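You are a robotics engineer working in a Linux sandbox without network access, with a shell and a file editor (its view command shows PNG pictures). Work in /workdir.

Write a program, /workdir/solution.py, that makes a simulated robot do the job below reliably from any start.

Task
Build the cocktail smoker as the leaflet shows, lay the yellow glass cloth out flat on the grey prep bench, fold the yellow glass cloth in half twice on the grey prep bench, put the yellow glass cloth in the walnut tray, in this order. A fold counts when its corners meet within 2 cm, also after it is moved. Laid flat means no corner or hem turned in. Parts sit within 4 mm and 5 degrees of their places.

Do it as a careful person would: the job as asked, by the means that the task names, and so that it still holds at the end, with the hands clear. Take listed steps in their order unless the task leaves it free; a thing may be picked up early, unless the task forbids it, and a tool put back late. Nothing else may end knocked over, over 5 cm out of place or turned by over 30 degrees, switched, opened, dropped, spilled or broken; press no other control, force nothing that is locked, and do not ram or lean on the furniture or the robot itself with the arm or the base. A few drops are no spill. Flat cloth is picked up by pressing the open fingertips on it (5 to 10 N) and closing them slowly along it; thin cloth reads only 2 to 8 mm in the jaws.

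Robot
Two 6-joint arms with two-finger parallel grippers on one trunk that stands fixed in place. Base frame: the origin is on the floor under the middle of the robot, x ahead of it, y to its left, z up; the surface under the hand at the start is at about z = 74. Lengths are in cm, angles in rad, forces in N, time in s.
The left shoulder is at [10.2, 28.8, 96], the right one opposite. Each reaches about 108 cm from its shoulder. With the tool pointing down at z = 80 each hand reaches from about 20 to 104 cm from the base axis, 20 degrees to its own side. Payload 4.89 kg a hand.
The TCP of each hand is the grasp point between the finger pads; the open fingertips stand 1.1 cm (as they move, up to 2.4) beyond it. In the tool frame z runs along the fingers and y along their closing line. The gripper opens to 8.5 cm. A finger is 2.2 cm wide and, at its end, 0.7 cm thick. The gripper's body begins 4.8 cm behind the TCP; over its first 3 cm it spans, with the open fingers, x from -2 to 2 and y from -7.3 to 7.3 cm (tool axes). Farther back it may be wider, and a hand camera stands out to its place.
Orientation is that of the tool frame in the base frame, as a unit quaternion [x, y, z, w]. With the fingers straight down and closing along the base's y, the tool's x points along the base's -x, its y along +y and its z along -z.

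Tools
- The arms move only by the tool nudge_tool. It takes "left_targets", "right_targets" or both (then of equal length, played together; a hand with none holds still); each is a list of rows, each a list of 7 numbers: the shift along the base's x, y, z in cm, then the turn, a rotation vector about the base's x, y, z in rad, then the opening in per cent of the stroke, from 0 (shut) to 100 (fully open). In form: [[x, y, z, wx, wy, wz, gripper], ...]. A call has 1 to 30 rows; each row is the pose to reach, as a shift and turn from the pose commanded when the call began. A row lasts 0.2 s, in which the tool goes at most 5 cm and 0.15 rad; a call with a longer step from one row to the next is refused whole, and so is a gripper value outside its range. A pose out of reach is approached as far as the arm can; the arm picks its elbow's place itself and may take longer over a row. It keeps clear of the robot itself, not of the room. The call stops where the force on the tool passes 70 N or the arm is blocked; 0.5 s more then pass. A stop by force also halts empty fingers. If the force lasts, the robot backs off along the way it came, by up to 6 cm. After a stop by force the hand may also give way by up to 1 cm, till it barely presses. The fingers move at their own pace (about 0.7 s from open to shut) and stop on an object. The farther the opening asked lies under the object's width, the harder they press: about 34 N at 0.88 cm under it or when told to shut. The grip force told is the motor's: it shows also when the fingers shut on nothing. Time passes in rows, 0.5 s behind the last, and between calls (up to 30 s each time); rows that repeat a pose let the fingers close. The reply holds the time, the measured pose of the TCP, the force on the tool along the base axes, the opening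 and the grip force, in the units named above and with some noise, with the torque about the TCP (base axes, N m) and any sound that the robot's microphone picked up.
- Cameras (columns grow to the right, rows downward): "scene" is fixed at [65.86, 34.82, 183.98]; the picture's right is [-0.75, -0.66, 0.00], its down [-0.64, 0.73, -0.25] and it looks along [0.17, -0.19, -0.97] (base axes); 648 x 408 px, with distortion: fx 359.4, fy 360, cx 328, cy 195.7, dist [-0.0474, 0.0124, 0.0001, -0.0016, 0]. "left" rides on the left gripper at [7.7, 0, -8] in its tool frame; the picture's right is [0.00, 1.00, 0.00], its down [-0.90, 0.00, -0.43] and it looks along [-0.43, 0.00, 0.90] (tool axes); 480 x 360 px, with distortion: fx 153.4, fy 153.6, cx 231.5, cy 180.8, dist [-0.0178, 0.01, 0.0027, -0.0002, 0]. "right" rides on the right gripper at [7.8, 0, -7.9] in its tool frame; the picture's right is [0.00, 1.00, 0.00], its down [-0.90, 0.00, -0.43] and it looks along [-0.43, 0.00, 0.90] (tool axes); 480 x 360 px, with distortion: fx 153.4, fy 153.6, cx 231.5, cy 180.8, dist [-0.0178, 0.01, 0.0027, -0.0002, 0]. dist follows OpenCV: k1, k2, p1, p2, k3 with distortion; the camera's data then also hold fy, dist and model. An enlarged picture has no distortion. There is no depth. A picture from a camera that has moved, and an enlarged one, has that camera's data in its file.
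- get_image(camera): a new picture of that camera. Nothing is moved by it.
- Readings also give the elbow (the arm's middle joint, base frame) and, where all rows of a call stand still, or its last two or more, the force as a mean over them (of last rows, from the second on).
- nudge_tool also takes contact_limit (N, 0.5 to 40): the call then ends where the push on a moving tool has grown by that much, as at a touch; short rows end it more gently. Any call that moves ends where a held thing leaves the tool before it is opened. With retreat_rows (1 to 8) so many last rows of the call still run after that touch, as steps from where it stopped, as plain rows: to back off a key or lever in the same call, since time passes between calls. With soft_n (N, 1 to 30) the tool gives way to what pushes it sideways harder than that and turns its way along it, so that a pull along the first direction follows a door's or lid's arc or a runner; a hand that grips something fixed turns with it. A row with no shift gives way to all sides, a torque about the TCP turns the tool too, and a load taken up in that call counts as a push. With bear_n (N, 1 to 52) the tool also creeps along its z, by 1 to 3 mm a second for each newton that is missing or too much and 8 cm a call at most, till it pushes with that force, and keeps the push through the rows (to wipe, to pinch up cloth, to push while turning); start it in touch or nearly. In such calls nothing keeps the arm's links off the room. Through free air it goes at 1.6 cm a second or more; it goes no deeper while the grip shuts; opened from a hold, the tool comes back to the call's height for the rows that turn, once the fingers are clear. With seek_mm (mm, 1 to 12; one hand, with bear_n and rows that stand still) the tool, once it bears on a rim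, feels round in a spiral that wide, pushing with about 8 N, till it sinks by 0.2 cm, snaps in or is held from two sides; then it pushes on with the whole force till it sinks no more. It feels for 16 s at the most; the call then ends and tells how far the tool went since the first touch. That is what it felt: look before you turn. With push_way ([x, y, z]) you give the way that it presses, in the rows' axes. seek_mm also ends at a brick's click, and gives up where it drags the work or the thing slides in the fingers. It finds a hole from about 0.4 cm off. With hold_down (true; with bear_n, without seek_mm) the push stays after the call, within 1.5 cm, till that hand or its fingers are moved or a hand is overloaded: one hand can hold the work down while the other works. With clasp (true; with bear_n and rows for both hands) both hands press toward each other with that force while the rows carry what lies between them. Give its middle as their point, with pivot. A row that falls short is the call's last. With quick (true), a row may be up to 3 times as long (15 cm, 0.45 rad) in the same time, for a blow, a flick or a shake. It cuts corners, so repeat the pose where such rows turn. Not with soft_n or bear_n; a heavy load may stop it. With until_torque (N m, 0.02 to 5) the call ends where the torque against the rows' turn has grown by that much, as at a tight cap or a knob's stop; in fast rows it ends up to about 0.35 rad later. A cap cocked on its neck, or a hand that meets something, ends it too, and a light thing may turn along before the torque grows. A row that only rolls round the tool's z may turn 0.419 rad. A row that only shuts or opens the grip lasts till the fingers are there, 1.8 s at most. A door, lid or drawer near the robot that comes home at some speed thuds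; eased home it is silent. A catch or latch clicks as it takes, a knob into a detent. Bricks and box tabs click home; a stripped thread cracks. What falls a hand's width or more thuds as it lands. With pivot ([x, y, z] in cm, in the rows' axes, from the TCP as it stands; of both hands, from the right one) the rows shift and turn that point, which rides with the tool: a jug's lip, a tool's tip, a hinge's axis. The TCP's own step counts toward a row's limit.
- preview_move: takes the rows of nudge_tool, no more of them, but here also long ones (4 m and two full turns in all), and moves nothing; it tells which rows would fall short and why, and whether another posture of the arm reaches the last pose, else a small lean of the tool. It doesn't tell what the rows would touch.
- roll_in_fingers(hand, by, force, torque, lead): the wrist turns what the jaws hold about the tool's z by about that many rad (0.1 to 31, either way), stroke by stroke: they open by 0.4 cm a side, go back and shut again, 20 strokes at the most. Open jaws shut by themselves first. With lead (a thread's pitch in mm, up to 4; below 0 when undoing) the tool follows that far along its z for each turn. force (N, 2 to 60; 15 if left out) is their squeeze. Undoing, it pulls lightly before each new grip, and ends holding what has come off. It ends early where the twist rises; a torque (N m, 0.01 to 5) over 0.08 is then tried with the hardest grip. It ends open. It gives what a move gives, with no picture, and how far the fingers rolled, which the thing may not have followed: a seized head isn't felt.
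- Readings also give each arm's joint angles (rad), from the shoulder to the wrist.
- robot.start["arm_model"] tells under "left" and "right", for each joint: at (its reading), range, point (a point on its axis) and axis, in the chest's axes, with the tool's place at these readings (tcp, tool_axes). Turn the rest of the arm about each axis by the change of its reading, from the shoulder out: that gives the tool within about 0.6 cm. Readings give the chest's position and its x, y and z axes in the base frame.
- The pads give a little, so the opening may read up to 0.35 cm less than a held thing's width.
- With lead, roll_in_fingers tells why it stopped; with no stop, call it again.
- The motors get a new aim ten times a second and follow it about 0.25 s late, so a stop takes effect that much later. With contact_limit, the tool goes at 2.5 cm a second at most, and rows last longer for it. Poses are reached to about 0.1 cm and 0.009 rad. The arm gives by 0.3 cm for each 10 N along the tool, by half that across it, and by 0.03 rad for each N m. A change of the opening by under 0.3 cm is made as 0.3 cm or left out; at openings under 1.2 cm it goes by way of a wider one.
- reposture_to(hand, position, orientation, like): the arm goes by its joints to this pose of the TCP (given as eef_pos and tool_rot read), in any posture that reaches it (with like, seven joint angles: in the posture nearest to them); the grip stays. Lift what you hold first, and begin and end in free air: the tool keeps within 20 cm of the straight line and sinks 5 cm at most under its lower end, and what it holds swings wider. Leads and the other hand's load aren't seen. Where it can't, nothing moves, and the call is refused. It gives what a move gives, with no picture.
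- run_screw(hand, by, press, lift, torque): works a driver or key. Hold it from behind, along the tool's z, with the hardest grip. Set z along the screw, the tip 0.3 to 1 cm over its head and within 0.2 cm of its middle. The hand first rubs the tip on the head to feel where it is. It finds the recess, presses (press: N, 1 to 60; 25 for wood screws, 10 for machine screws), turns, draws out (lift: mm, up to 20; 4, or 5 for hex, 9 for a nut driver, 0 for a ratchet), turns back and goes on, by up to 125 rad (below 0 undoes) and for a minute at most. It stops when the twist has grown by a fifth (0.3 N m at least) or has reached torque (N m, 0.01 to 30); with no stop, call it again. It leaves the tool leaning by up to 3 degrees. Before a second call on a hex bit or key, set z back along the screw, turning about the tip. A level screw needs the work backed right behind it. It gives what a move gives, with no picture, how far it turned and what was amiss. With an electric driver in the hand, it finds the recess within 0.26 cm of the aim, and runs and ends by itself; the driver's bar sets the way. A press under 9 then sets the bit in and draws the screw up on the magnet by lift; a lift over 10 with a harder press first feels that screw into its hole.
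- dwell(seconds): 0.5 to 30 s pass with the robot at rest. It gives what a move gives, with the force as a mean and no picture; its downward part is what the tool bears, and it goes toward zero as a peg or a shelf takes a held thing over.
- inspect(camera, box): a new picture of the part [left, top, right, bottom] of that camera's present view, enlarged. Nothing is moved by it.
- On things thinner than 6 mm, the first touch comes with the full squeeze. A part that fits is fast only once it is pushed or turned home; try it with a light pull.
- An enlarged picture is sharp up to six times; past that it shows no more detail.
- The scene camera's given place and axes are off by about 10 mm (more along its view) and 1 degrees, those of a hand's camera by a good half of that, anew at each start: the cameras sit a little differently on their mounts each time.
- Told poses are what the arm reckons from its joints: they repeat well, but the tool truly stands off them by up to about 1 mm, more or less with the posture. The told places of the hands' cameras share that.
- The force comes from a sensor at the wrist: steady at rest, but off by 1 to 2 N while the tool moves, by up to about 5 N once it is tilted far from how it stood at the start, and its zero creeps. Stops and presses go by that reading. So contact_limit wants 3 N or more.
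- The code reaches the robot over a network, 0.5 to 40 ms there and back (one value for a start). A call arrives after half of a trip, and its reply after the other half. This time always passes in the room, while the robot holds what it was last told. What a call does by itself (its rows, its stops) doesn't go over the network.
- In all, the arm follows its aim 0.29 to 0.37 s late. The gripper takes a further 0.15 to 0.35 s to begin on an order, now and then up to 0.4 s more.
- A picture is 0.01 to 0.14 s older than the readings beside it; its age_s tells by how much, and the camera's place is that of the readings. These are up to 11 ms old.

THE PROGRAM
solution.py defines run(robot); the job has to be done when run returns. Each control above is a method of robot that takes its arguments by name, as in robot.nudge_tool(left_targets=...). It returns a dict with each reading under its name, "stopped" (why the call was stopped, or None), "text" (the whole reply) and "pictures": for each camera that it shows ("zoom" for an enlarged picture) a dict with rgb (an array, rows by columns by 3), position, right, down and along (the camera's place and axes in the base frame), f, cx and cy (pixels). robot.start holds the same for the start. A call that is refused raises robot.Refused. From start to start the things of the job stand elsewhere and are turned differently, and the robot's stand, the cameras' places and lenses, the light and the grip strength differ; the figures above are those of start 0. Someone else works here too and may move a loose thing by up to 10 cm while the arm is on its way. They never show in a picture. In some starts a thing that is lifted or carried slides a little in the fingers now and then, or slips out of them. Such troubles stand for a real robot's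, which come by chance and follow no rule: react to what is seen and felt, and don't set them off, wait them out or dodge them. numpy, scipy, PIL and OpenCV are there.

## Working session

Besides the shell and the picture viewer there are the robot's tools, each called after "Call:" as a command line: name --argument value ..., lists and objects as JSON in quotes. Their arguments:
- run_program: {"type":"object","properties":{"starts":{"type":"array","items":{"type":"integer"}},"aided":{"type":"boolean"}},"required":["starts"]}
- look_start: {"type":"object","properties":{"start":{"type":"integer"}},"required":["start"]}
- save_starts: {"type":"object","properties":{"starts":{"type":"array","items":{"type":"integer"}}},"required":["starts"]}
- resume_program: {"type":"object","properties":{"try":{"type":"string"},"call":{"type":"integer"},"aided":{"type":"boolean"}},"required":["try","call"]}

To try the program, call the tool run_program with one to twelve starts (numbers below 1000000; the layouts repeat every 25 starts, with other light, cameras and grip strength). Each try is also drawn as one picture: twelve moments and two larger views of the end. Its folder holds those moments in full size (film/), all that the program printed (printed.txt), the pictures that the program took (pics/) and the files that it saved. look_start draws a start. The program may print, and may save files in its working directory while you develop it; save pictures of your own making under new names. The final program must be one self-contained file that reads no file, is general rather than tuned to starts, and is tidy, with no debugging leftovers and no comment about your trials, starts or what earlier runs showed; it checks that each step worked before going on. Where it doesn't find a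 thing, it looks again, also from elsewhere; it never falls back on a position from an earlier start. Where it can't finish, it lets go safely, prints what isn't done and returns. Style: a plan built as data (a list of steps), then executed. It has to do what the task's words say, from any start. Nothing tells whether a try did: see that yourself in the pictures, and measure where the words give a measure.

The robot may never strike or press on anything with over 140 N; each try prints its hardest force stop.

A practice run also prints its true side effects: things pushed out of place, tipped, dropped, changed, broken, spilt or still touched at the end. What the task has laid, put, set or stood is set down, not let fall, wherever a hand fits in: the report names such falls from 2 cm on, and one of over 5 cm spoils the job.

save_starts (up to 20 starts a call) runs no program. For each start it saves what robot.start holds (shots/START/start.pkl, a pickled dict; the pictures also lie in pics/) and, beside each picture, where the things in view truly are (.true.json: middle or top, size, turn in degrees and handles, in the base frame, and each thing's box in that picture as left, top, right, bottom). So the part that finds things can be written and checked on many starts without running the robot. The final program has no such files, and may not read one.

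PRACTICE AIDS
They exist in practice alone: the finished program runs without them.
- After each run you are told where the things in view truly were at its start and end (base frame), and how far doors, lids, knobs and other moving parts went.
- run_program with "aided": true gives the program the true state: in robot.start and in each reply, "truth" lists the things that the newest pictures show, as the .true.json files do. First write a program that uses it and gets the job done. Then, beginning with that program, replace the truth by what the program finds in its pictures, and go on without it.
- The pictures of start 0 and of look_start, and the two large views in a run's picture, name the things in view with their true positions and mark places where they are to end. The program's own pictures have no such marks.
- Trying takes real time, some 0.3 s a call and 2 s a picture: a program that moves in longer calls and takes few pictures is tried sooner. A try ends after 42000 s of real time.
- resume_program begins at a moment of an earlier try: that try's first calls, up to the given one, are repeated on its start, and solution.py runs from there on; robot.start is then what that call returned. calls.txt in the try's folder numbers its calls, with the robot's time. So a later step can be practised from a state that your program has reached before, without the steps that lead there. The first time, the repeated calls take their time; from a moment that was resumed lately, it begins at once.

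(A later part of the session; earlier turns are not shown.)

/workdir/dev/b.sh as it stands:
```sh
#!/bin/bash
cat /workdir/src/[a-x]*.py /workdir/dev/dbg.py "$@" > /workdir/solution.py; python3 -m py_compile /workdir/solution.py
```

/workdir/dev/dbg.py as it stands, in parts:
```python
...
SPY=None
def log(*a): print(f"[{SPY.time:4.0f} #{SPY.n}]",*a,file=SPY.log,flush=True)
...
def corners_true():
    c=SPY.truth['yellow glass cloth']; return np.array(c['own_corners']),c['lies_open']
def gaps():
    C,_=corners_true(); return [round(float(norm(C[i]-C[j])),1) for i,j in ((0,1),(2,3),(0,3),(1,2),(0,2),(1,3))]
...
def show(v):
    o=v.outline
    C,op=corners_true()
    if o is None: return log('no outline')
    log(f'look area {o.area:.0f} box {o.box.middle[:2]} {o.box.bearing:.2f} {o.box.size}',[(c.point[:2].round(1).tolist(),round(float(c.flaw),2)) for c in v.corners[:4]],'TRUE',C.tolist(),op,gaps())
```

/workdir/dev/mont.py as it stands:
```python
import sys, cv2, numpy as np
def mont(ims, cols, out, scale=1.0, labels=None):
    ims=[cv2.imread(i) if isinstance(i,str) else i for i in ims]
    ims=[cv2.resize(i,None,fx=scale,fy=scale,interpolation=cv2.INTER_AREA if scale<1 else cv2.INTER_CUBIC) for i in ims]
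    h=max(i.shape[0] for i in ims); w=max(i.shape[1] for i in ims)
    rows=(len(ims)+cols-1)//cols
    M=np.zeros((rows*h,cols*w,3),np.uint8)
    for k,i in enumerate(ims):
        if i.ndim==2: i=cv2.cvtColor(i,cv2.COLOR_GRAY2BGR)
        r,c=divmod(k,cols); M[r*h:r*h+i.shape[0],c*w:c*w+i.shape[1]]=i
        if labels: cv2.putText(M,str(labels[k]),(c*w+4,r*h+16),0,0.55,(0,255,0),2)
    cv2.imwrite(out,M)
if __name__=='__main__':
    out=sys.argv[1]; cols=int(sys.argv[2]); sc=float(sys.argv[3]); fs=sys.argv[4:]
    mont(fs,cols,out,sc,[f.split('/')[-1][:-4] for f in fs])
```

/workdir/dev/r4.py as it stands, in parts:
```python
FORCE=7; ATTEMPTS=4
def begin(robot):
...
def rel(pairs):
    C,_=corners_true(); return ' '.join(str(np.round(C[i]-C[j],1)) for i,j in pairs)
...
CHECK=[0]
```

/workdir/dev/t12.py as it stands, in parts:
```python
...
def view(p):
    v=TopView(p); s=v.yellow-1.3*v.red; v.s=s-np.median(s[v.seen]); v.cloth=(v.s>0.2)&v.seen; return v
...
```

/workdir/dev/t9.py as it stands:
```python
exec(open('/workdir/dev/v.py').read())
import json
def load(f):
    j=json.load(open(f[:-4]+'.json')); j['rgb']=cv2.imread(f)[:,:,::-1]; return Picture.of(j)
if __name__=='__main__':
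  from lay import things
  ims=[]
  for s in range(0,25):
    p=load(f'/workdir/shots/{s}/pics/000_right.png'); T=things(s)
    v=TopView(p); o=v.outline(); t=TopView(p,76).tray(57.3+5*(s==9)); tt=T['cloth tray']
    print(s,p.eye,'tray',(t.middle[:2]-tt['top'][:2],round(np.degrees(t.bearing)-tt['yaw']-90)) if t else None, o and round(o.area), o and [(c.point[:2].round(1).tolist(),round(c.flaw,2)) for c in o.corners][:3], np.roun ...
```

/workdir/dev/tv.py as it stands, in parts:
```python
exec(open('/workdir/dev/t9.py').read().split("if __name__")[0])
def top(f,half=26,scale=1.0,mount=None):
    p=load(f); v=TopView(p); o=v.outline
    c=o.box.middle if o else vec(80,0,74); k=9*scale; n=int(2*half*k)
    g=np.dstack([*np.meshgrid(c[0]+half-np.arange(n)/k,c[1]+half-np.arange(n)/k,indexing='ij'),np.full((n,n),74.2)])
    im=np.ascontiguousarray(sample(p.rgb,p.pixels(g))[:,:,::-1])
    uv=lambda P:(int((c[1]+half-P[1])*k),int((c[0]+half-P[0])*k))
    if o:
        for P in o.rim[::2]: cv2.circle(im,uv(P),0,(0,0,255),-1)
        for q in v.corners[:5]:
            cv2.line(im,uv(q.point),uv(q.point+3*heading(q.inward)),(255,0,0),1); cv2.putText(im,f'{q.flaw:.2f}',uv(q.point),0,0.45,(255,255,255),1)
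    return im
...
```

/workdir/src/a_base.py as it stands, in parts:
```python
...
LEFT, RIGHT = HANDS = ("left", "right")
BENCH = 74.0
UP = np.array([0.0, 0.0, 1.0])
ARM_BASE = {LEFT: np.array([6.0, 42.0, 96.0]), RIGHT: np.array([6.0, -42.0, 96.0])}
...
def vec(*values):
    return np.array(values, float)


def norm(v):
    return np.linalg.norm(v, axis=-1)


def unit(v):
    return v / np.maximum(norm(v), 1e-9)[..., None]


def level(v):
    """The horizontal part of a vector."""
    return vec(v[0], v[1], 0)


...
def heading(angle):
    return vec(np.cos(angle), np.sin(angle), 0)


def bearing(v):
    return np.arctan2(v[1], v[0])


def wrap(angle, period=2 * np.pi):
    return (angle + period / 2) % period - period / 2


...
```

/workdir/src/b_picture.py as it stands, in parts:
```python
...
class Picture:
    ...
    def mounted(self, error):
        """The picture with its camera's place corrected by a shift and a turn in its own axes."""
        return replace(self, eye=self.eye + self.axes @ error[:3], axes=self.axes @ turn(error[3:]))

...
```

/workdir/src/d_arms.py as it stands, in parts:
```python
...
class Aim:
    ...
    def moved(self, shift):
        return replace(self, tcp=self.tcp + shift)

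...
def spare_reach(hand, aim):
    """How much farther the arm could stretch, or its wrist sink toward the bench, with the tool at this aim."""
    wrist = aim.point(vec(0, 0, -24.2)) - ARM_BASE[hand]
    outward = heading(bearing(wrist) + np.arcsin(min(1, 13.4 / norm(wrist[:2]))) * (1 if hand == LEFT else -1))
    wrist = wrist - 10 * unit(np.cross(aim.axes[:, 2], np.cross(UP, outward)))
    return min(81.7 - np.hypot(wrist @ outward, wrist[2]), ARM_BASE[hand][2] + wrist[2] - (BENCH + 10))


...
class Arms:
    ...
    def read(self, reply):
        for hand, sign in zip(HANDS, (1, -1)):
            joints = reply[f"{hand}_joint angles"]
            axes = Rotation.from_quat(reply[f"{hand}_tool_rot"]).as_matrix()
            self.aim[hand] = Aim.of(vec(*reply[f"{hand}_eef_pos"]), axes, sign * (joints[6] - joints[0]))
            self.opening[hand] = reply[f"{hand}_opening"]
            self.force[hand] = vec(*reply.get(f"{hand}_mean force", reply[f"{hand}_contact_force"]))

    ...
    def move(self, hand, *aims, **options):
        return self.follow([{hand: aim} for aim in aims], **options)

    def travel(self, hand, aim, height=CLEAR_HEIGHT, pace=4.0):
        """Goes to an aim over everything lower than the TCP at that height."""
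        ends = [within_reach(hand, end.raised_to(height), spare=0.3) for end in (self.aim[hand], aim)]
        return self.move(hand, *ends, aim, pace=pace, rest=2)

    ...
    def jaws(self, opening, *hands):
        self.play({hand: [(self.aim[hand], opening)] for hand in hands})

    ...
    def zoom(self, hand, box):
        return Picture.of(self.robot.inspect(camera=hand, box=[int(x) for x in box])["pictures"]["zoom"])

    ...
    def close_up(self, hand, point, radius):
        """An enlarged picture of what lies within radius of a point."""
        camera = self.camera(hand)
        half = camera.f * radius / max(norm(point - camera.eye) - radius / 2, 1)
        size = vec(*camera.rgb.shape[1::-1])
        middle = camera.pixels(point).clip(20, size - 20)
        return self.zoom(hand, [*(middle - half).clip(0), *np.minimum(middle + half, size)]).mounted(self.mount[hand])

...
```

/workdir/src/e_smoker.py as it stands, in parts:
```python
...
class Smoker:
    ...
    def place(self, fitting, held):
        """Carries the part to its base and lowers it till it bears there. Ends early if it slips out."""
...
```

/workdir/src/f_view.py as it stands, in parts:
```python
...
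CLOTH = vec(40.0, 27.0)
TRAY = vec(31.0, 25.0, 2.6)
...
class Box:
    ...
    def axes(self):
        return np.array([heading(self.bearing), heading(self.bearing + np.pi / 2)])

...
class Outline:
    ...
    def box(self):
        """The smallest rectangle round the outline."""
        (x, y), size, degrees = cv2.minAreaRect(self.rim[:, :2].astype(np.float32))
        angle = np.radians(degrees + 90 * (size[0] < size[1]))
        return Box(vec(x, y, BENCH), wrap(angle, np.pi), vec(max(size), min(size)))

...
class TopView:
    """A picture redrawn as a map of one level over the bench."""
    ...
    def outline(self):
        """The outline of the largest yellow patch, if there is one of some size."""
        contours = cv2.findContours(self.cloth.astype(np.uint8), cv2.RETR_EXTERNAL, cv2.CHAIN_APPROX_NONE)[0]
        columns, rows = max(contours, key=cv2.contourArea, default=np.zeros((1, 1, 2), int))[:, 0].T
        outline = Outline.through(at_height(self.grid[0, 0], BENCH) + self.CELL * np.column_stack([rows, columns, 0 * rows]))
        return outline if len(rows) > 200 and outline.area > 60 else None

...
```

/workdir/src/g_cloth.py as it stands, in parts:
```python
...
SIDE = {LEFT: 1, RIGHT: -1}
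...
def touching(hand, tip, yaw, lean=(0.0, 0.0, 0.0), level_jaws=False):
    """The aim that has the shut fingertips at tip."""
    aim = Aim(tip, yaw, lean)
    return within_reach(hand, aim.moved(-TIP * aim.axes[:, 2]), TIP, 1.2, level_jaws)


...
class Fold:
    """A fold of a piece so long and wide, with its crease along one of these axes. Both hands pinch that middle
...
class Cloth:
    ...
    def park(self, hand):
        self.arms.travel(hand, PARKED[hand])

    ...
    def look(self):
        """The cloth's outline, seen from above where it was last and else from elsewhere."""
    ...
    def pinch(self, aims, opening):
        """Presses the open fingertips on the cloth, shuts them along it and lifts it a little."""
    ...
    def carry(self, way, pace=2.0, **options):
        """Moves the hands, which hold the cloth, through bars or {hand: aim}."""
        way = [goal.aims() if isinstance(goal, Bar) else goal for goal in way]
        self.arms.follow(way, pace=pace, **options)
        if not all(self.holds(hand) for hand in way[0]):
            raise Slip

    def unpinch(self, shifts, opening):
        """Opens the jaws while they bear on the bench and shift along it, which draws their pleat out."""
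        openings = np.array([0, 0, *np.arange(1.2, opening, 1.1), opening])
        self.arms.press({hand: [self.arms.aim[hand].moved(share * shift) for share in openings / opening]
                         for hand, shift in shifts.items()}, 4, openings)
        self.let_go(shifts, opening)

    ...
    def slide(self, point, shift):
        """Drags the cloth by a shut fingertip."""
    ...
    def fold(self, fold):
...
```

```bash
cd /workdir; cat > dev/sum.sh <<'EOF'
#!/bin/bash
for r in /workdir/runs/$1_*; do echo "== ${r##*/}"; grep -E "GAP|STOP|SOUND|lacks|stretched|FLAT|FOLD|Error|PACK|TRAY|CHECK" $r/log.txt | sed 's/^\[ *\([0-9]*\) #[0-9]*\] */\1 /' | cut -c1-110 | tr '\n' ';' ; echo; done
EOF
chmod +x dev/sum.sh; dev/sum.sh 036
```

```text
== 036_start11
86 stretched 30.47 [ 1.  -2.3  0.8] [-0.9  2.2  0.9];165 stretched 28.81 [ 0.8 -2.2  1.2] [-0.6  2.7  0.7];246 stretched 28.78 [ 0.9 -1.9  0.5] [-1.3  2.3  0.6];276 lacks [1.44 1.31 1.53 0.73];    cloth.lay_flat(); log('FLAT',SPY.n);
== 036_start12
81 stretched 30.77 [ 1.3 -1.8 -0.8] [ 1.   2.3 -0.7];110 lacks [2.34 1.81 2.21 1.18];127 lacks [0.78 0.85 1.31 1.24];148 lacks [0.98 1.04 0.69 0.84];149 STACKGAP (1.5, 'left', 'grip');153 STACKGAP (1.3, 'left', 'grip');155 STACKGAP (1.3, 'left', 'grip');156 STACKGAP (1.4, 'left', 'grip');158 STACKGAP (2.3, 'left', 'grip');    cloth.lay_flat(); log('FLAT',SPY.n);
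== 036_start14
85 stretched 32.28 [-0.8 -2.  -0.4] [-0.2  1.8  0.2];172 stretched 42.31 [-0.6 -3.7 -1.3] [0.5 3.5 0.2];191 ARMGAP (1.6, 'elbow', 'cam');193 ARMGAP (2.7, 'elbow', 'cam');250 stretched 30.29 [-0.9 -1.6 -1.1] [ 0.4  2.  -0.2];284 STACKGAP (0.9, 'right', 'cam');289 STACKGAP (-0.6, 'right', 'cam');290 STACKGAP (-0.6, 'right', 'cam');298 STACKGAP (-0.6, 'right', 'cam');299 STACKGAP (0.2, 'right', 'cam');332 stretched 30.53 [-0.9 -2.  -0.7] [0.  1.9 0. ];    cloth.lay_flat(); log('FLAT',SPY.n);
== 036_start18
79 stretched 30.64 [-0.1 -3.  -0.1] [-0.5  2.1  0.3];110 lacks [2.21 1.26 1.04 1.23];127 lacks [0.25 0.95 1.08 0.67];148 lacks [0.66 0.66 0.42 0.98];148 FLAT 49;190 FOLD1 [-0.1  0.5 -0.1] [-0.1  0.4 -0.1];236 FOLD2 [-1.4 -0.2 -0.4] [ 0.1  0.4 -0.4] [ 0.5  1.2 -0.3];
== 036_start19
84 stretched 30.77 [ 0.5 -2.   0.2] [-0.3  2.8 -0.7];114 lacks [3.62 1.15 1.47 1.2 ];132 lacks [0.47 0.62 0.89 0.97];132 FLAT 41;175 FOLD1 [ 0.   0.9 -0.1] [-0.1  0.5 -0.1];226 FOLD2 [-0.6  0.  -0.2] [ 1.9  1.7 -0.2] [2.  3.1 0.1];
== 036_start3
82 stretched 31.13 [ 0.7 -3.4 -0.3] [-0.8  1.8  1.1];165 stretched 39.82 [ 0.3 -4.4  0. ] [-1.   2.7  0.7];246 stretched 39.7 [ 0.4 -4.4 -0.2] [-0.8  2.5  0.8];321 stretched 30.79 [ 1.  -3.4 -0.1] [-1.   1.2  0.8];    cloth.lay_flat(); log('FLAT',SPY.n);
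== 036_start7
85 stretched 30.75 [ 0.4 -2.3 -1.1] [-1.8  2.9 -0.6];115 lacks [0.81 1.34 0.9  0.66];132 lacks [0.53 0.27 0.76 0.64];132 FLAT 41;175 FOLD1 [0.  0.6 0. ] [-0.1  0.3 -0.1];226 FOLD2 [-1.1  0.3 -0.3] [ 0.   0.4 -0.3] [0.4 1.  0. ];
== 036_start9
86 stretched 30.88 [-0.6 -2.9 -0.2] [-1.1  2.9 -1.1];117 lacks [1.33 1.13 0.86 0.85];134 lacks [0.55 0.63 0.69 0.63];134 FLAT 41;138 ARMGAP (2.6, 'w2', 'w3');142 ARMGAP (2.5, 'w2', 'w3');144 ARMGAP (2.7, 'w2', 'w3');153 ARMGAP (2.5, 'w2', 'w3');154 ARMGAP (2.4, 'w2', 'w3');156 ARMGAP (3.0, 'w2', 'w3');177 FOLD1 [-0.1  0.6 -0.1] [-0.3  0.2  0. ];229 FOLD2 [-3.5  0.4 -0.6] [-1.  -1.2 -0.6] [-0.8  0.4 -0.2];
```

```bash
cd /workdir && python3 dev/tv.py 4 036_start3:2 036_start11:2 036_start14:2 036_start12:2 036_start18:2 036_start19:2 036_start7:2 036_start9:2; for s in 3 11 14 12 18 19 7 9; do grep -m1 laid runs/036_start$s/log.txt | tr -d ,; done
```

```text
[  95 #26] laid [[98.8 -4.7 74.2] [60.1 -4.3 74.1] [63.4 15.6 77.4] [95.2 14.9 74.1]] 0.8
[  98 #26] laid [[91.0 8.2 74.5] [63.8 23.2 75.3] [63.8 26.6 76.7] [96.3 25.5 74.1]] 0.46
[  98 #26] laid [[96.2 -3.7 74.1] [58.5 1.8 74.1] [63.1 23.8 77.2] [95.9 22.2 74.8]] 0.83
[  94 #26] laid [[99.8 -7.2 74.1] [61.4 -6.7 74.1] [63.6 17.0 75.8] [95.0 17.2 74.1]] 0.82
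[  92 #26] laid [[100.5 -1.8 74.1] [62.1 -3.5 74.1] [63.5 23.4 75.6] [96.1 22.8 74.1]] 0.88
[  97 #26] laid [[100.5 -11.5 74.1] [62.3 -13.0 74.1] [63.6 12.1 78.1] [96.4 12.6 74.1]] 0.85
[  98 #26] laid [[99.0 1.5 74.1] [59.5 1.8 74.1] [63.4 28.3 76.4] [96.3 28.1 74.2]] 0.9
[ 100 #26] laid [[105.1 -3.4 74.1] [65.6 -3.2 74.1] [68.5 23.5 75.7] [101.5 22.9 74.1]] 0.94
```

View /workdir/view/a.png

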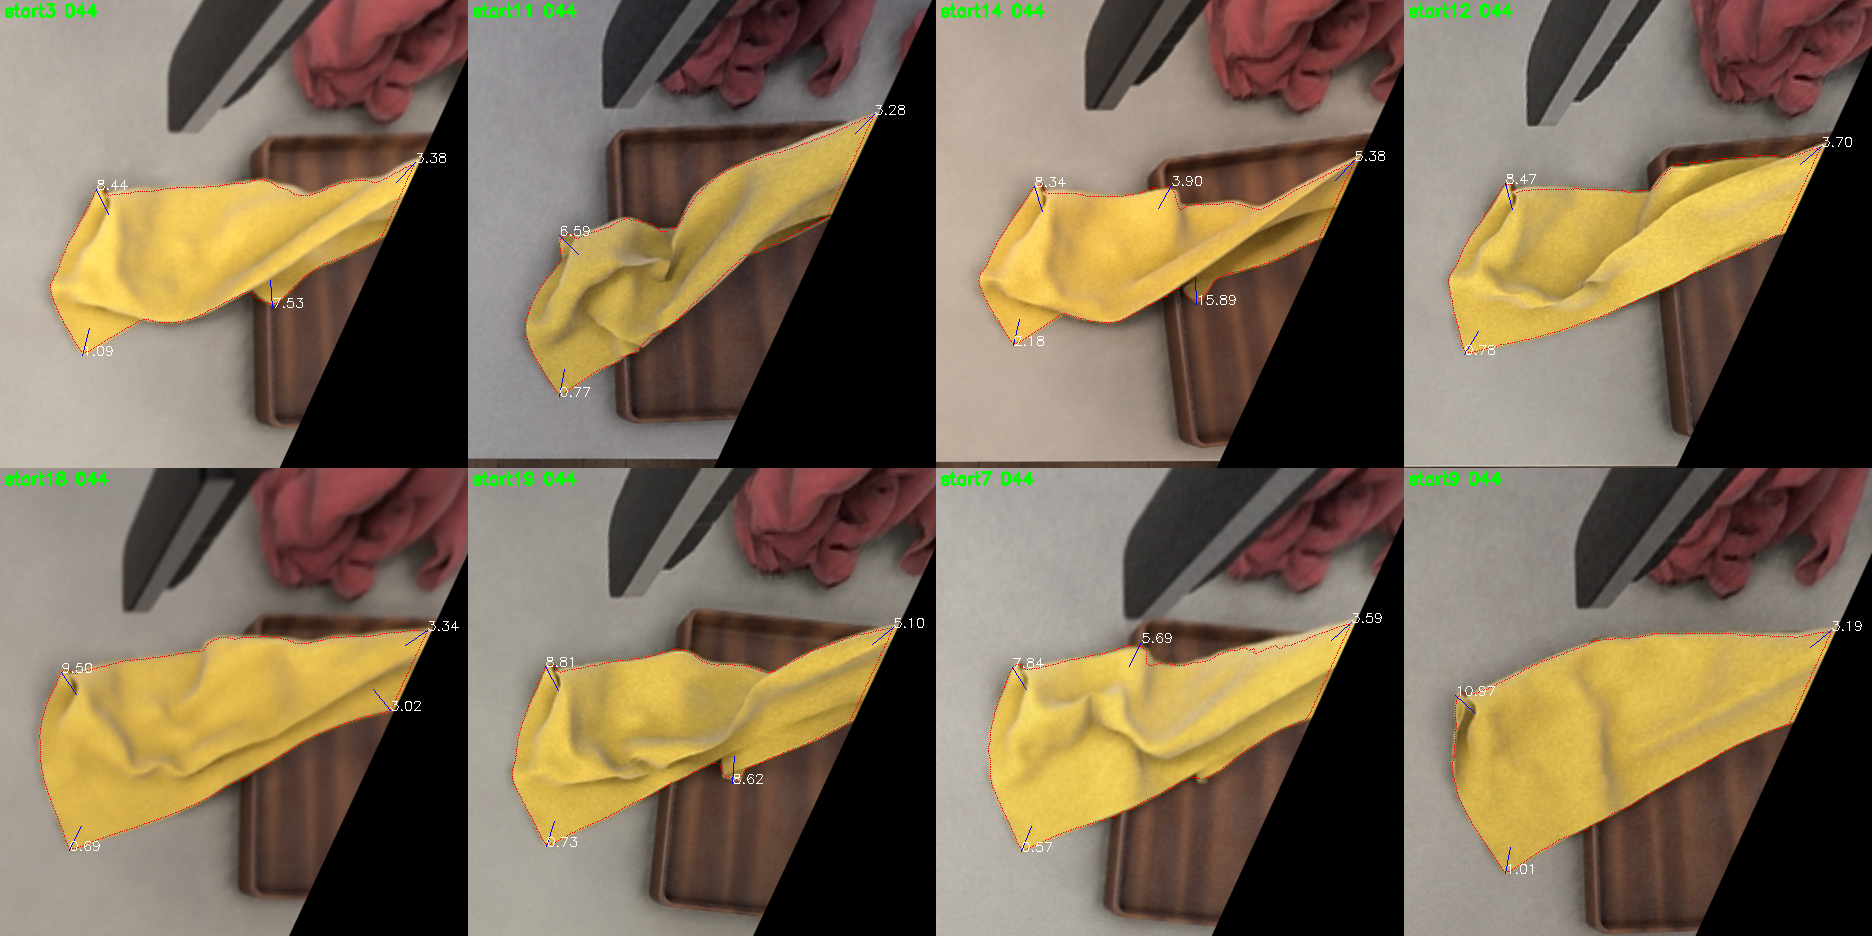

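```bash
cd /workdir && sed -i 's/k=9\*scale/k=7*scale/' dev/tv.py && python3 dev/tv.py 4 036_start3:3 036_start11:3 036_start14:3 036_start12:3 036_start18:3 036_start19:3 036_start7:3 036_start9:3
```

```text
(no output)
```

View /workdir/view/a.png

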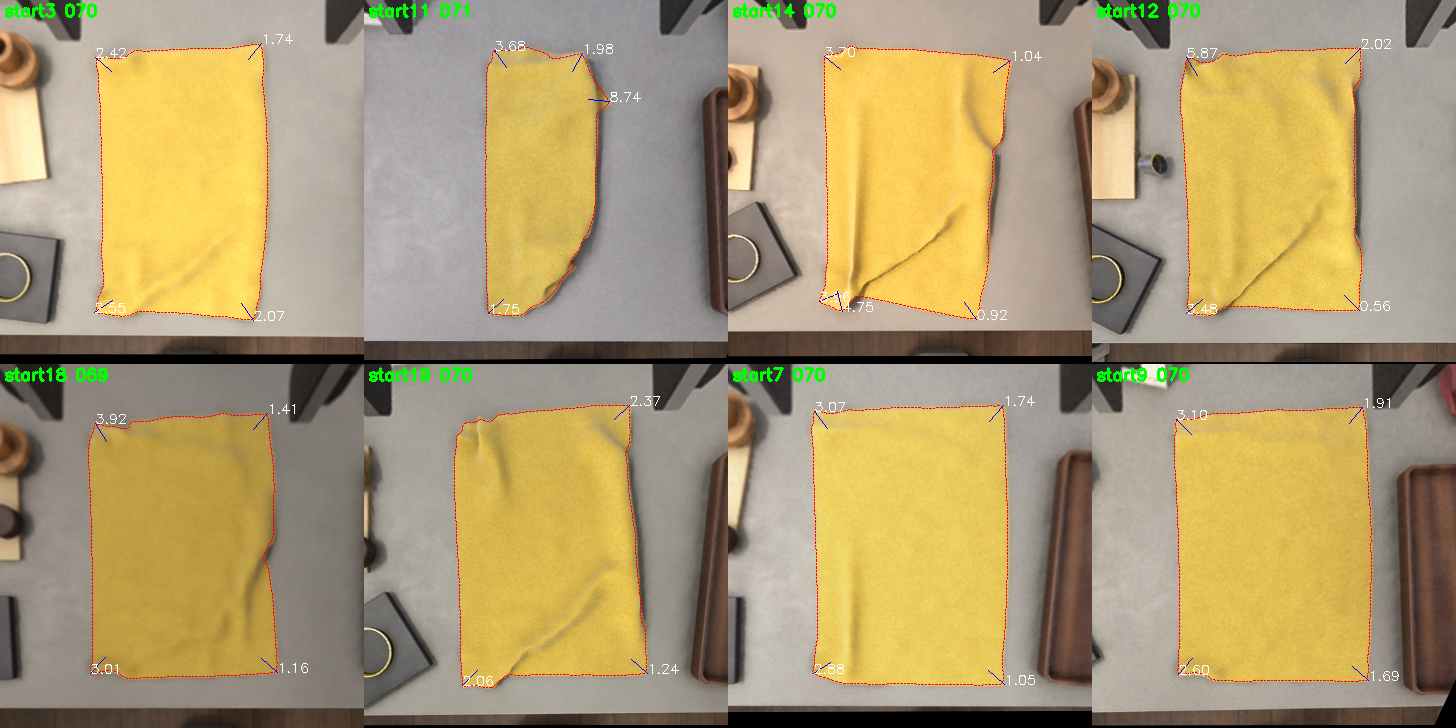

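```bash
cd /workdir && for s in 7 9 18 19; do echo "== $s"; sed -n '/FOLD1/,$p' runs/036_start$s/log.txt | grep -E "bar|pinched|lifted|turned|laid|look" | sed 's/^\[[^]]*\] //' | tr -d ',' | sed 's/\[(\[.*TRUE//'; done; sed -i 's/def top(f,half=26,scale=1.0/def top(f,half=float(os.environ.get("HALF",26)),scale=float(os.environ.get("SC",1))/; 1i import os' dev/tv.py; HALF=22 SC=1.25 python3 dev/tv.py 4 036_start7:-2 036_start9:-2 036_start18:-2 036_start19:-2 036_start7:-1 036_start9:-1 036_start18:-1 036_start19:-1
```

```text
== 7
bar [79.31 21.43 74.  ] [79.3  13.22 74.  ]
pinched [0.4 0.44] [[95.7 9.6 74.1] [63.0 10.3 74.4] [62.9 10.4 74.3] [95.8 10.1 74.1]] 0.43
lifted [[79.4 9.8 79.1] [77.7 10.5 79.3] [78.6 10.3 78.9] [79.7 10.4 78.9]] 0.05
turned [[90.3 6.7 76.8] [88.0 7.6 76.3] [89.0 7.4 76.0] [90.5 7.8 75.9]] 0.06
laid [[80.8 6.3 74.4] [79.7 6.6 74.1] [80.8 6.7 74.1] [81.2 7.3 74.4]] 0.26
look area 286 box [71.02 13.1 ] 0.00 [20.57 14.37]  [[80.8 6.3 74.4] [79.7 6.6 74.1] [80.8 6.7 74.1] [81.2 7.3 74.4]] 0.27 [1.2 0.8 1.1 1.1 0.5 1.7]
== 9
bar [84.43 17.58 74.  ] [84.35  9.36 74.  ]
pinched [0.4 0.36] [[101.0 5.8 74.2] [68.1 6.1 74.4] [67.8 6.1 74.3] [100.9 6.3 74.1]] 0.43
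lifted [[86.3 6.5 79.2] [82.1 5.3 80.0] [82.1 5.8 79.1] [84.3 8.1 79.3]] 0.07
turned [[97.5 2.4 77.1] [92.0 2.5 76.6] [92.8 2.9 75.7] [94.4 4.3 77.1]] 0.07
laid [[85.6 1.8 74.6] [81.9 2.2 74.1] [84.4 0.6 74.1] [84.6 2.2 74.4]] 0.25
look area 289 box [75.89  8.73] -0.06 [20.35 15.27]  [[85.4 1.7 74.7] [81.9 2.1 74.1] [84.4 0.5 74.1] [84.6 2.1 74.5]] 0.27 [3.6 1.7 0.9 3.0 1.7 2.7]
== 18
bar [79.29 17.65 74.  ] [79.18  9.34 74.  ]
pinched [0.36 0.44] [[97.0 5.8 74.2] [62.9 5.9 74.2] [61.8 6.4 74.5] [97.0 6.2 74.1]] 0.45
lifted [[81.0 6.1 78.3] [77.7 5.3 79.0] [78.3 6.2 77.8] [80.1 6.8 77.8]] 0.06
turned [[92.1 2.9 75.8] [89.5 2.3 76.1] [89.6 3.1 75.0] [91.5 4.1 74.9]] 0.06
laid [[82.3 2.2 74.5] [80.9 2.0 74.1] [82.4 2.6 74.1] [82.8 3.3 74.2]] 0.27
look area 284 box [72.65  9.1 ] -0.02 [20.55 14.26]  [[82.3 2.2 74.5] [80.9 2.0 74.1] [82.4 2.6 74.1] [82.8 3.4 74.2]] 0.27 [1.5 0.9 1.3 1.6 0.6 2.4]
== 19
bar [79.46  6.74 74.  ] [79.32 -1.28 74.  ]
pinched [0.44 0.37] [[96.0 -4.1 74.2] [62.8 -3.7 74.3] [62.3 -3.5 74.2] [96.3 -3.3 74.1]] 0.43
lifted [[81.9 -4.4 79.2] [77.3 -4.5 79.3] [78.3 -2.7 77.5] [79.8 -1.4 77.5]] 0.06
turned [[91.8 -7.9 77.1] [88.2 -7.3 76.4] [89.1 -5.7 74.5] [90.0 -4.3 74.8]] 0.06
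laid [[80.6 -8.2 74.3] [79.8 -8.1 74.1] [82.3 -6.5 74.1] [82.5 -5.1 74.4]] 0.25
look area 291 box [70.61 -1.13] 0.07 [21.85 14.68]  [[80.0 -7.7 74.3] [79.4 -7.7 74.1] [81.9 -6.0 74.1] [82.0 -4.6 74.4]] 0.27 [0.6 1.4 3.7 3.0 2.6 4.1]
```

View /workdir/view/a.png

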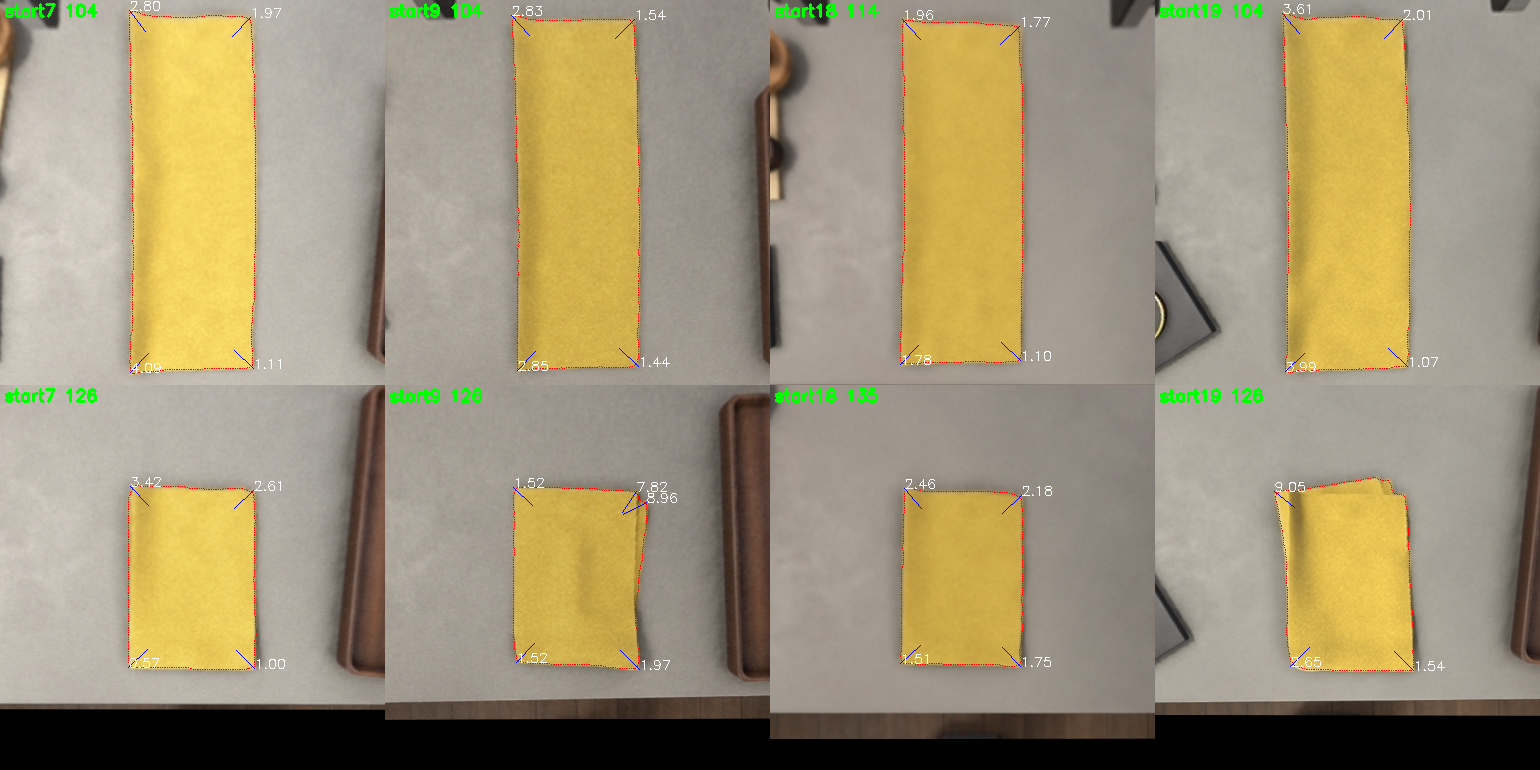

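```bash
cd /workdir && cat > dev/r6.py <<'EOF'
import json
def run(robot):
    global FORCE,trace
    P=json.load(open('/workdir/dev/par.json'))
    try:
        cloth=begin(robot); arms=cloth.arms; FORCE=P.get('force',7)
        cloth.view=TopView(arms.zoom(LEFT,(70,0,400,250)).mounted(arms.mount[LEFT])); show(cloth.view)
        t0=trace
        def trace(tag,*a):
            t0(tag,*a)
            if tag in P.get('pics',[]): arms.zoom(RIGHT,(130,100,330,280))
            if tag in('pinched','lifted','laid'): print(tag,arms.opening[LEFT],arms.opening[RIGHT],rel([(1,0),(2,0),(3,0)]))
        cloth.look=lambda:None
        cloth.fold(Fold(CLOTH/[1,2],1,P.get('opening',5.2),vec(*P.get('insets',(2,2.7))),vec(-np.pi,0),vec(*P.get('splay',(.3,.3))),15,P.get('roll',.7)))
        SPY.get_image(camera='scene'); print(P,rel([(1,0),(2,0),(3,0)]),gaps())
    except Exception as e: print('TROUBLE',repr(e)); log(traceback.format_exc())
EOF
echo '{"pics":["pinched","lifted"]}' > dev/par.json; dev/b.sh dev/r4.py dev/r6.py
```

```text
(no output)
```

Call:
resume_program --try "runs/033_start17" --call 92 --aided true

```text
start 17: the program ran to its end; ended at 235 s after 22 calls; force stops 0; side effects: none; picture: runs/037_start17/film.png
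truly, at the start (base frame, cm): serving slate middle [65.4, 36.7, 75.1], turned -10.0 degrees; small rocks glass middle [88.7, 44.4, 78.7], turned 138.0 degrees; oak smoker top middle [92.3, 27.2, 77.0], turned -26.0 degrees; steel burner cup middle [84.0, 28.7, 76.2], turned 91.0 degrees; dark smoker lid middle [77.2, 28.2, 75.7], turned -27.0 degrees; yellow glass cloth middle [81.9, -1.3, 76.0], its own corners [[84.1, -10.0, 74.1], [72.7, -2.2, 74.4], [70.1, -5.6, 74.4], [95.0, 2.1, 74.1]], 34% lying open; grey prep bench top [96.8, 2.3, 74.0], turned -90.0 degrees; cloth tray top [76.7, -36.9, 74.6], turned -103.0 degrees; smoker board middle [86.8, 35.6, 74.4], turned -90.0 degrees; walnut tray middle [76.7, -36.9, 75.3], turned -103.0 degrees
truly, at the end (base frame, cm): serving slate middle [65.4, 36.7, 75.1], turned -10.0 degrees; small rocks glass middle [88.7, 44.4, 78.7], turned 138.0 degrees; oak smoker top middle [92.3, 27.2, 77.0], turned -26.0 degrees; steel burner cup middle [84.0, 28.7, 76.2], turned 91.0 degrees; dark smoker lid middle [77.2, 28.2, 75.7], turned -27.0 degrees; yellow glass cloth middle [72.5, 5.9, 74.5], its own corners [[81.9, -0.9, 74.5], [79.7, -1.4, 74.1], [82.2, -1.0, 74.1], [82.4, 0.5, 74.8]], 25% lying open; grey prep bench top [96.8, 2.3, 74.0], turned -90.0 degrees; cloth tray top [76.7, -36.9, 74.6], turned -103.0 degrees; smoker board middle [86.8, 35.6, 74.4], turned -90.0 degrees
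pinched 0.43 0.36 [-35.2   0.1  -0.2] [-35.4   0.3  -0.3] [0.1 0.6 0. ]
lifted 0.4 0.32 [-2.9  0.9  0.6] [-1.1 -0.1 -0.5] [ 0.   1.  -0.1]
laid 0.4 0.29 [-2.1 -0.5 -0.4] [ 0.3 -0.1 -0.4] [0.5 1.4 0.3]
{'pics': ['pinched', 'lifted']} [-2.2 -0.5 -0.4] [ 0.3 -0.1 -0.4] [0.5 1.4 0.3] [2.3, 1.7, 1.5, 2.5, 0.5, 3.4]
```

```bash
cd /workdir; ls runs/037_start17/pics/*zoom.png; python3 dev/mont.py view/a.png 2 1.3 $(ls runs/037_start17/pics/*zoom.png | tail -2)
```

```text
runs/037_start17/pics/118_zoom.png
runs/037_start17/pics/121_zoom.png
runs/037_start17/pics/128_zoom.png
runs/037_start17/pics/132_zoom.png
```

View /workdir/view/a.png

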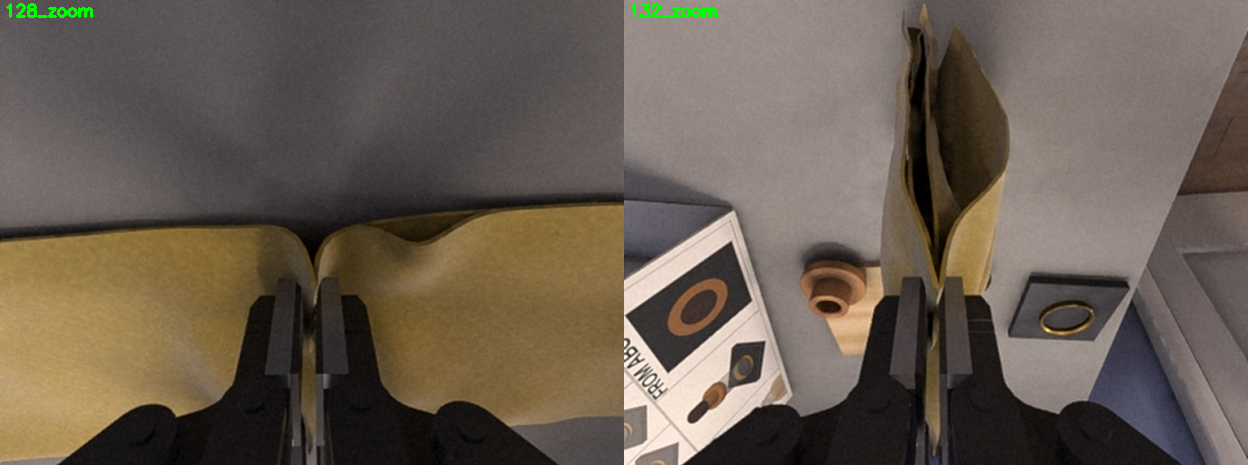

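```bash
cd /workdir && cat > dev/r7.py <<'EOF'
import json
def end_of(outline,out):
    side=np.cross(UP,out)
    a,b=(outline.rim[(outline.rim@(out+s*side)).argmax()] for s in (1,-1))
    near=outline.rim[(np.abs((outline.rim-(a+b)/2)@side)<4)&((outline.rim-(a+b)/2)@out>-2)]
    m=(a+b)/2; m=m+out*np.median((near-m)@out)
    return m,bearing(np.cross(a-b,UP)),norm(a-b)
def sfold(cloth,P):
    arms=cloth.arms; op=P.get('opening',4.4); mar=P.get('margin',0.3); H=P.get('hand',LEFT)
    o=cloth.view.outline; out=-o.box.axes[0]; hem,b,w=end_of(o,out); log('end',hem,b,w)
    side=P.get('side',0.0)
    tip=hem-(op/2+mar)*out+side*np.cross(UP,out); yaw=wrap(bearing(out)-np.pi/2)
    cloth.pinch({H:touching(H,tip,yaw,level_jaws=True)},op)
    F=39.4-op-mar; x0=cloth.edge+P.get('x0',5); y=cloth.place.middle[1]-side
    at=lambda x,z:{H:touching(H,vec(x,y,BENCH+z),np.pi/2)}
    cloth.carry([at(tip[0]+6,12),at(tip[0]+14,F-6),at(tip[0]+14,F+4),at(x0-3,F+4)],pace=3); trace('lifted')
    apex=P.get('apex',16)
    cloth.carry([at(x0-3,F+1.2),at(x0+7,F-2),at(x0+P.get('far',24),apex)],pace=2); trace('turned')
    pic=arms.close_up(H,vec(x0+3,y,BENCH),14); v=TopView(pic)
    hem2,b2,w2=end_of(v.outline,vec(-1,0,0)); log('end2',hem2,b2,w2)
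    out2=unit(level(hem2-vec(x0+24,y+side,0)))
    end=hem2-(op+mar+P.get('short',0))*out2+side*np.cross(UP,out2); yaw2=wrap(bearing(out2)-np.pi/2)
    top=end-(19.6-op-mar)*out2
    cloth.carry([{H:touching(H,p,yaw2)} for p in (top+apex*UP,(top+end)/2+(apex/2+P.get('arc',2))*UP,end+P.get('zend',1.0)*UP)],pace=1.5); trace('laid')
    if P.get('pics'): arms.close_up(H,end,9)
    cloth.unpinch({H:out2*op/2},op+P.get('more',0)); trace('eased')
def run(robot):
    global FORCE,trace
    P=json.load(open('/workdir/dev/par.json'))
    try:
        cloth=begin(robot); arms=cloth.arms; FORCE=P.get('force',7)
        cloth.view=TopView(arms.zoom(LEFT,(70,0,400,250)).mounted(arms.mount[LEFT])); show(cloth.view)
        t0=trace
        def trace(tag,*a):
            t0(tag,*a)
            if tag in P.get('pics',[]): arms.zoom(LEFT,(110,60,350,280))
            if tag in('pinched','lifted','turned','laid'): print(tag,arms.opening[LEFT],rel([(3,0),(2,1)]),corners_true()[0][:2].tolist())
        sfold(cloth,P)
        if P.get('pics'): cloth.look()
        print(P,rel([(1,0),(2,0),(3,0)]),gaps())
    except Exception as e: print('TROUBLE',repr(e)); log(traceback.format_exc())
EOF
echo '{"pics":["pinched","lifted"]}' > dev/par.json; dev/b.sh dev/r4.py dev/r7.py
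```

```text
(no output)
```

Call:
resume_program --try "runs/033_start17" --call 92 --aided true

```text
start 17: the program ran to its end; ended at 238 s after 26 calls; force stops 0; side effects: none; picture: runs/038_start17/film.png
truly, at the start (base frame, cm): serving slate middle [65.4, 36.7, 75.1], turned -10.0 degrees; small rocks glass middle [88.7, 44.4, 78.7], turned 138.0 degrees; oak smoker top middle [92.3, 27.2, 77.0], turned -26.0 degrees; steel burner cup middle [84.0, 28.7, 76.2], turned 91.0 degrees; dark smoker lid middle [77.2, 28.2, 75.7], turned -27.0 degrees; yellow glass cloth middle [81.9, -1.3, 76.0], its own corners [[84.1, -10.0, 74.1], [72.7, -2.2, 74.4], [70.1, -5.6, 74.4], [95.0, 2.1, 74.1]], 34% lying open; grey prep bench top [96.8, 2.3, 74.0], turned -90.0 degrees; cloth tray top [76.7, -36.9, 74.6], turned -103.0 degrees; smoker board middle [86.8, 35.6, 74.4], turned -90.0 degrees; walnut tray middle [76.7, -36.9, 75.3], turned -103.0 degrees
truly, at the end (base frame, cm): serving slate middle [65.4, 36.7, 75.1], turned -10.0 degrees; small rocks glass middle [88.7, 44.4, 78.7], turned 138.0 degrees; oak smoker top middle [92.3, 27.2, 77.0], turned -26.0 degrees; steel burner cup middle [84.0, 28.7, 76.2], turned 91.0 degrees; dark smoker lid middle [77.2, 28.2, 75.7], turned -27.0 degrees; yellow glass cloth middle [72.3, 5.4, 74.5], its own corners [[61.9, -1.2, 74.1], [63.5, 0.3, 75.0], [63.8, 0.4, 74.6], [61.3, 0.2, 74.1]], 28% lying open; grey prep bench top [96.8, 2.3, 74.0], turned -90.0 degrees; cloth tray top [76.7, -36.9, 74.6], turned -103.0 degrees; walnut tray middle [76.7, -36.9, 75.3], turned -103.0 degrees; small white bowl middle [65.3, -62.2, 75.4], turned 180.0 degrees; smoker board middle [86.8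, 35.6, 74.4], turned -90.0 degrees
pinched 0.76 [0.1 0.8 0. ] [ 0.2 -0.2 -0.3] [[98.0, -0.8, 74.3], [59.0, 1.9, 74.4]]
lifted 0.76 [-1.3  2.5 -0.7] [-0.1  1.1 -0.3] [[60.1, -2.0, 76.8], [55.5, 1.8, 113.3]]
turned 0.76 [-0.6  1.4  0. ] [-0.2  0.9 -0.1] [[62.2, -0.9, 74.1], [82.7, 1.9, 90.3]]
laid 0.76 [-0.5  1.4  0. ] [ 0.2 -0.1 -0.5] [[62.0, -1.2, 74.1], [64.0, 0.9, 75.4]]
{'pics': ['pinched', 'lifted']} [1.6 1.5 0.9] [1.9 1.6 0.5] [-0.6  1.4  0. ] [2.4, 2.6, 1.5, 0.5, 2.5, 2.4]
```

```bash
cd /workdir; grep end runs/038_start17/log.txt; python3 dev/mont.py view/a.png 3 1.0 $(ls runs/038_start17/pics/*zoom.png | tail -5)
```

```text
[ 195 #0] end [59.69  7.23 74.  ] 3.097327260642211 13.445263437070697
[ 221 #6] end2 [62.12  6.04 74.  ] -3.1287195268627235 13.602794362582179
```

View /workdir/view/a.png

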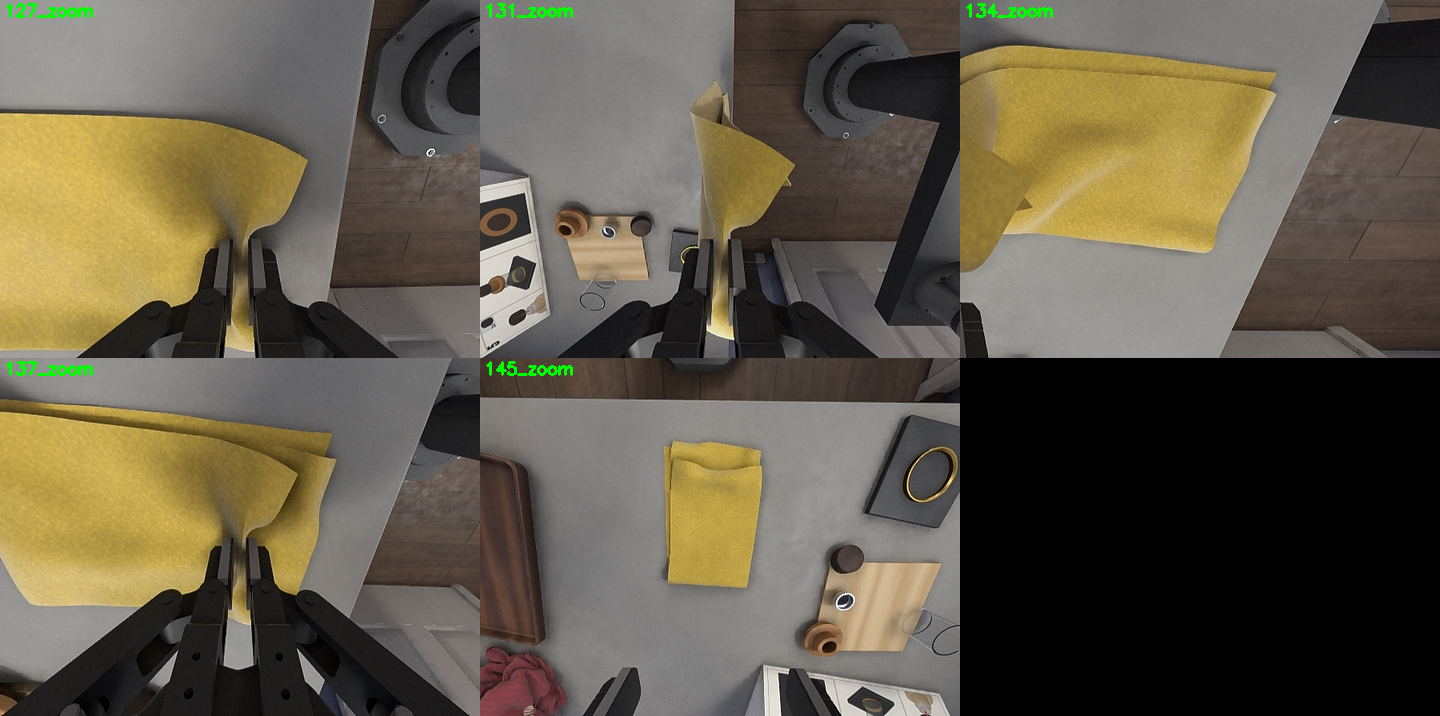

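```bash
cd /workdir && python3 - <<'EOF'
s=open('src/d_arms.py').read()
s=s.replace('''    return min(81.7 - np.hypot(wrist @ outward, wrist[2]), ARM_BASE[hand][2] + wrist[2] - (BENCH + 10))''','''    stretch = 81.7 - np.hypot(wrist @ outward, wrist[2])
    x, _, z = ARM_BASE[hand] + wrist
    return min(stretch, max(z - (BENCH + 10), 47 - x))''')
open('src/d_arms.py','w').write(s)
s=open('dev/r7.py').read()
a=s.index('def sfold'); b=s.index('def run')
s=s[:a]+'''def pitched(hand,tip,pitch,b=0.0):
    return touching(hand,tip,b-SIDE[hand]*np.pi/2,-pitch*heading(b+np.pi/2))
def over_edge(cloth,P):
    for k in range(3):
        o=cloth.view.outline; out=-o.box.axes[0]; hem,b,w=end_of(o,out); log('end',hem,b,w)
        need=hem[0]-(cloth.edge-P.get('over',2.7))
        if need<0.7: return hem,out
        cloth.slide(hem-5.5*out,out*(need+0.2)); cloth.look(); print('slid',rel([(3,0),(2,1)]))
def take(cloth,H,hem,out,P):
    arms=cloth.arms; b=bearing(-out); tip=hem-out*(cloth.edge-0.2-hem[0])+0.3*UP
    aim=pitched(H,tip,P.get('pitch',1.2),b)
    cloth.park(LEFT if H==RIGHT else RIGHT)
    arms.grip[H]=6
    arms.travel(H,pitched(H,tip+vec(-3,0,22),0.3,b))
    arms.move(H,aim.moved(vec(-4.5,0,8)),aim.moved(vec(-4.5,0,0.5)),pace=3)
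    arms.move(H,aim,pace=1.5)
    arms.jaws(0,H); trace('pinched'); log('joints',SPY.last[f'{H}_joint angles'],arms.aim[H].tcp-aim.tcp,arms.force[H])
    return tip,norm(level(tip-hem))
def sfold(cloth,P):
    arms=cloth.arms; H=LEFT
    hem,out=over_edge(cloth,P); tip,depth=take(cloth,H,hem,out,P)
    F=39.4-depth; e=cloth.edge; y=cloth.place.middle[1]; pt=P.get('pitch',1.2)
    at=lambda x,z,p=0:{H:pitched(H,vec(e+x,y,BENCH+z),p)}
    cloth.carry([{H:arms.aim[H].moved(3*UP)},at(5,13,0.6),at(14,26),at(20,F+2)],pace=3); trace('lifted')
    apex=P.get('apex',17.5)
    cloth.carry([at(-2,F+2),at(-2,F-4),at(14,F-10),at(P.get('far',27),apex)],pace=2.5); trace('turned')
    v=TopView(arms.close_up(H,vec(e+3,y,BENCH),14))
    hem2,b2,w2=end_of(v.outline,vec(-1,0,0)); log('end2',hem2,b2,w2)
    out2=unit(level(hem2-vec(e+27,y,0))); b=bearing(-out2)
    end=hem2-(depth+P.get('short',0))*out2
    top=end-(19.6-depth)*out2
    cloth.carry([{H:pitched(H,p,q,b)} for p,q in ((top+apex*UP,0),((top+end)/2+(apex/2+P.get('arc',2))*UP,0.6),(end+P.get('zend',1.5)*UP,pt))],pace=1.5); trace('laid')
    arms.jaws(1.4,H); aim=arms.aim[H]
    arms.move(H,aim.moved(-4.5*aim.axes[:,2]),pace=1.5)
    arms.move(H,pitched(H,end+vec(-5,0,22),0.3,b)); trace('eased')
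'''+s[b:]
open('dev/r7.py','w').write(s)
EOF
echo '{"pics":["pinched","lifted","laid"]}' > dev/par.json; dev/b.sh dev/r4.py dev/r7.py
```

```text
(no output)
```

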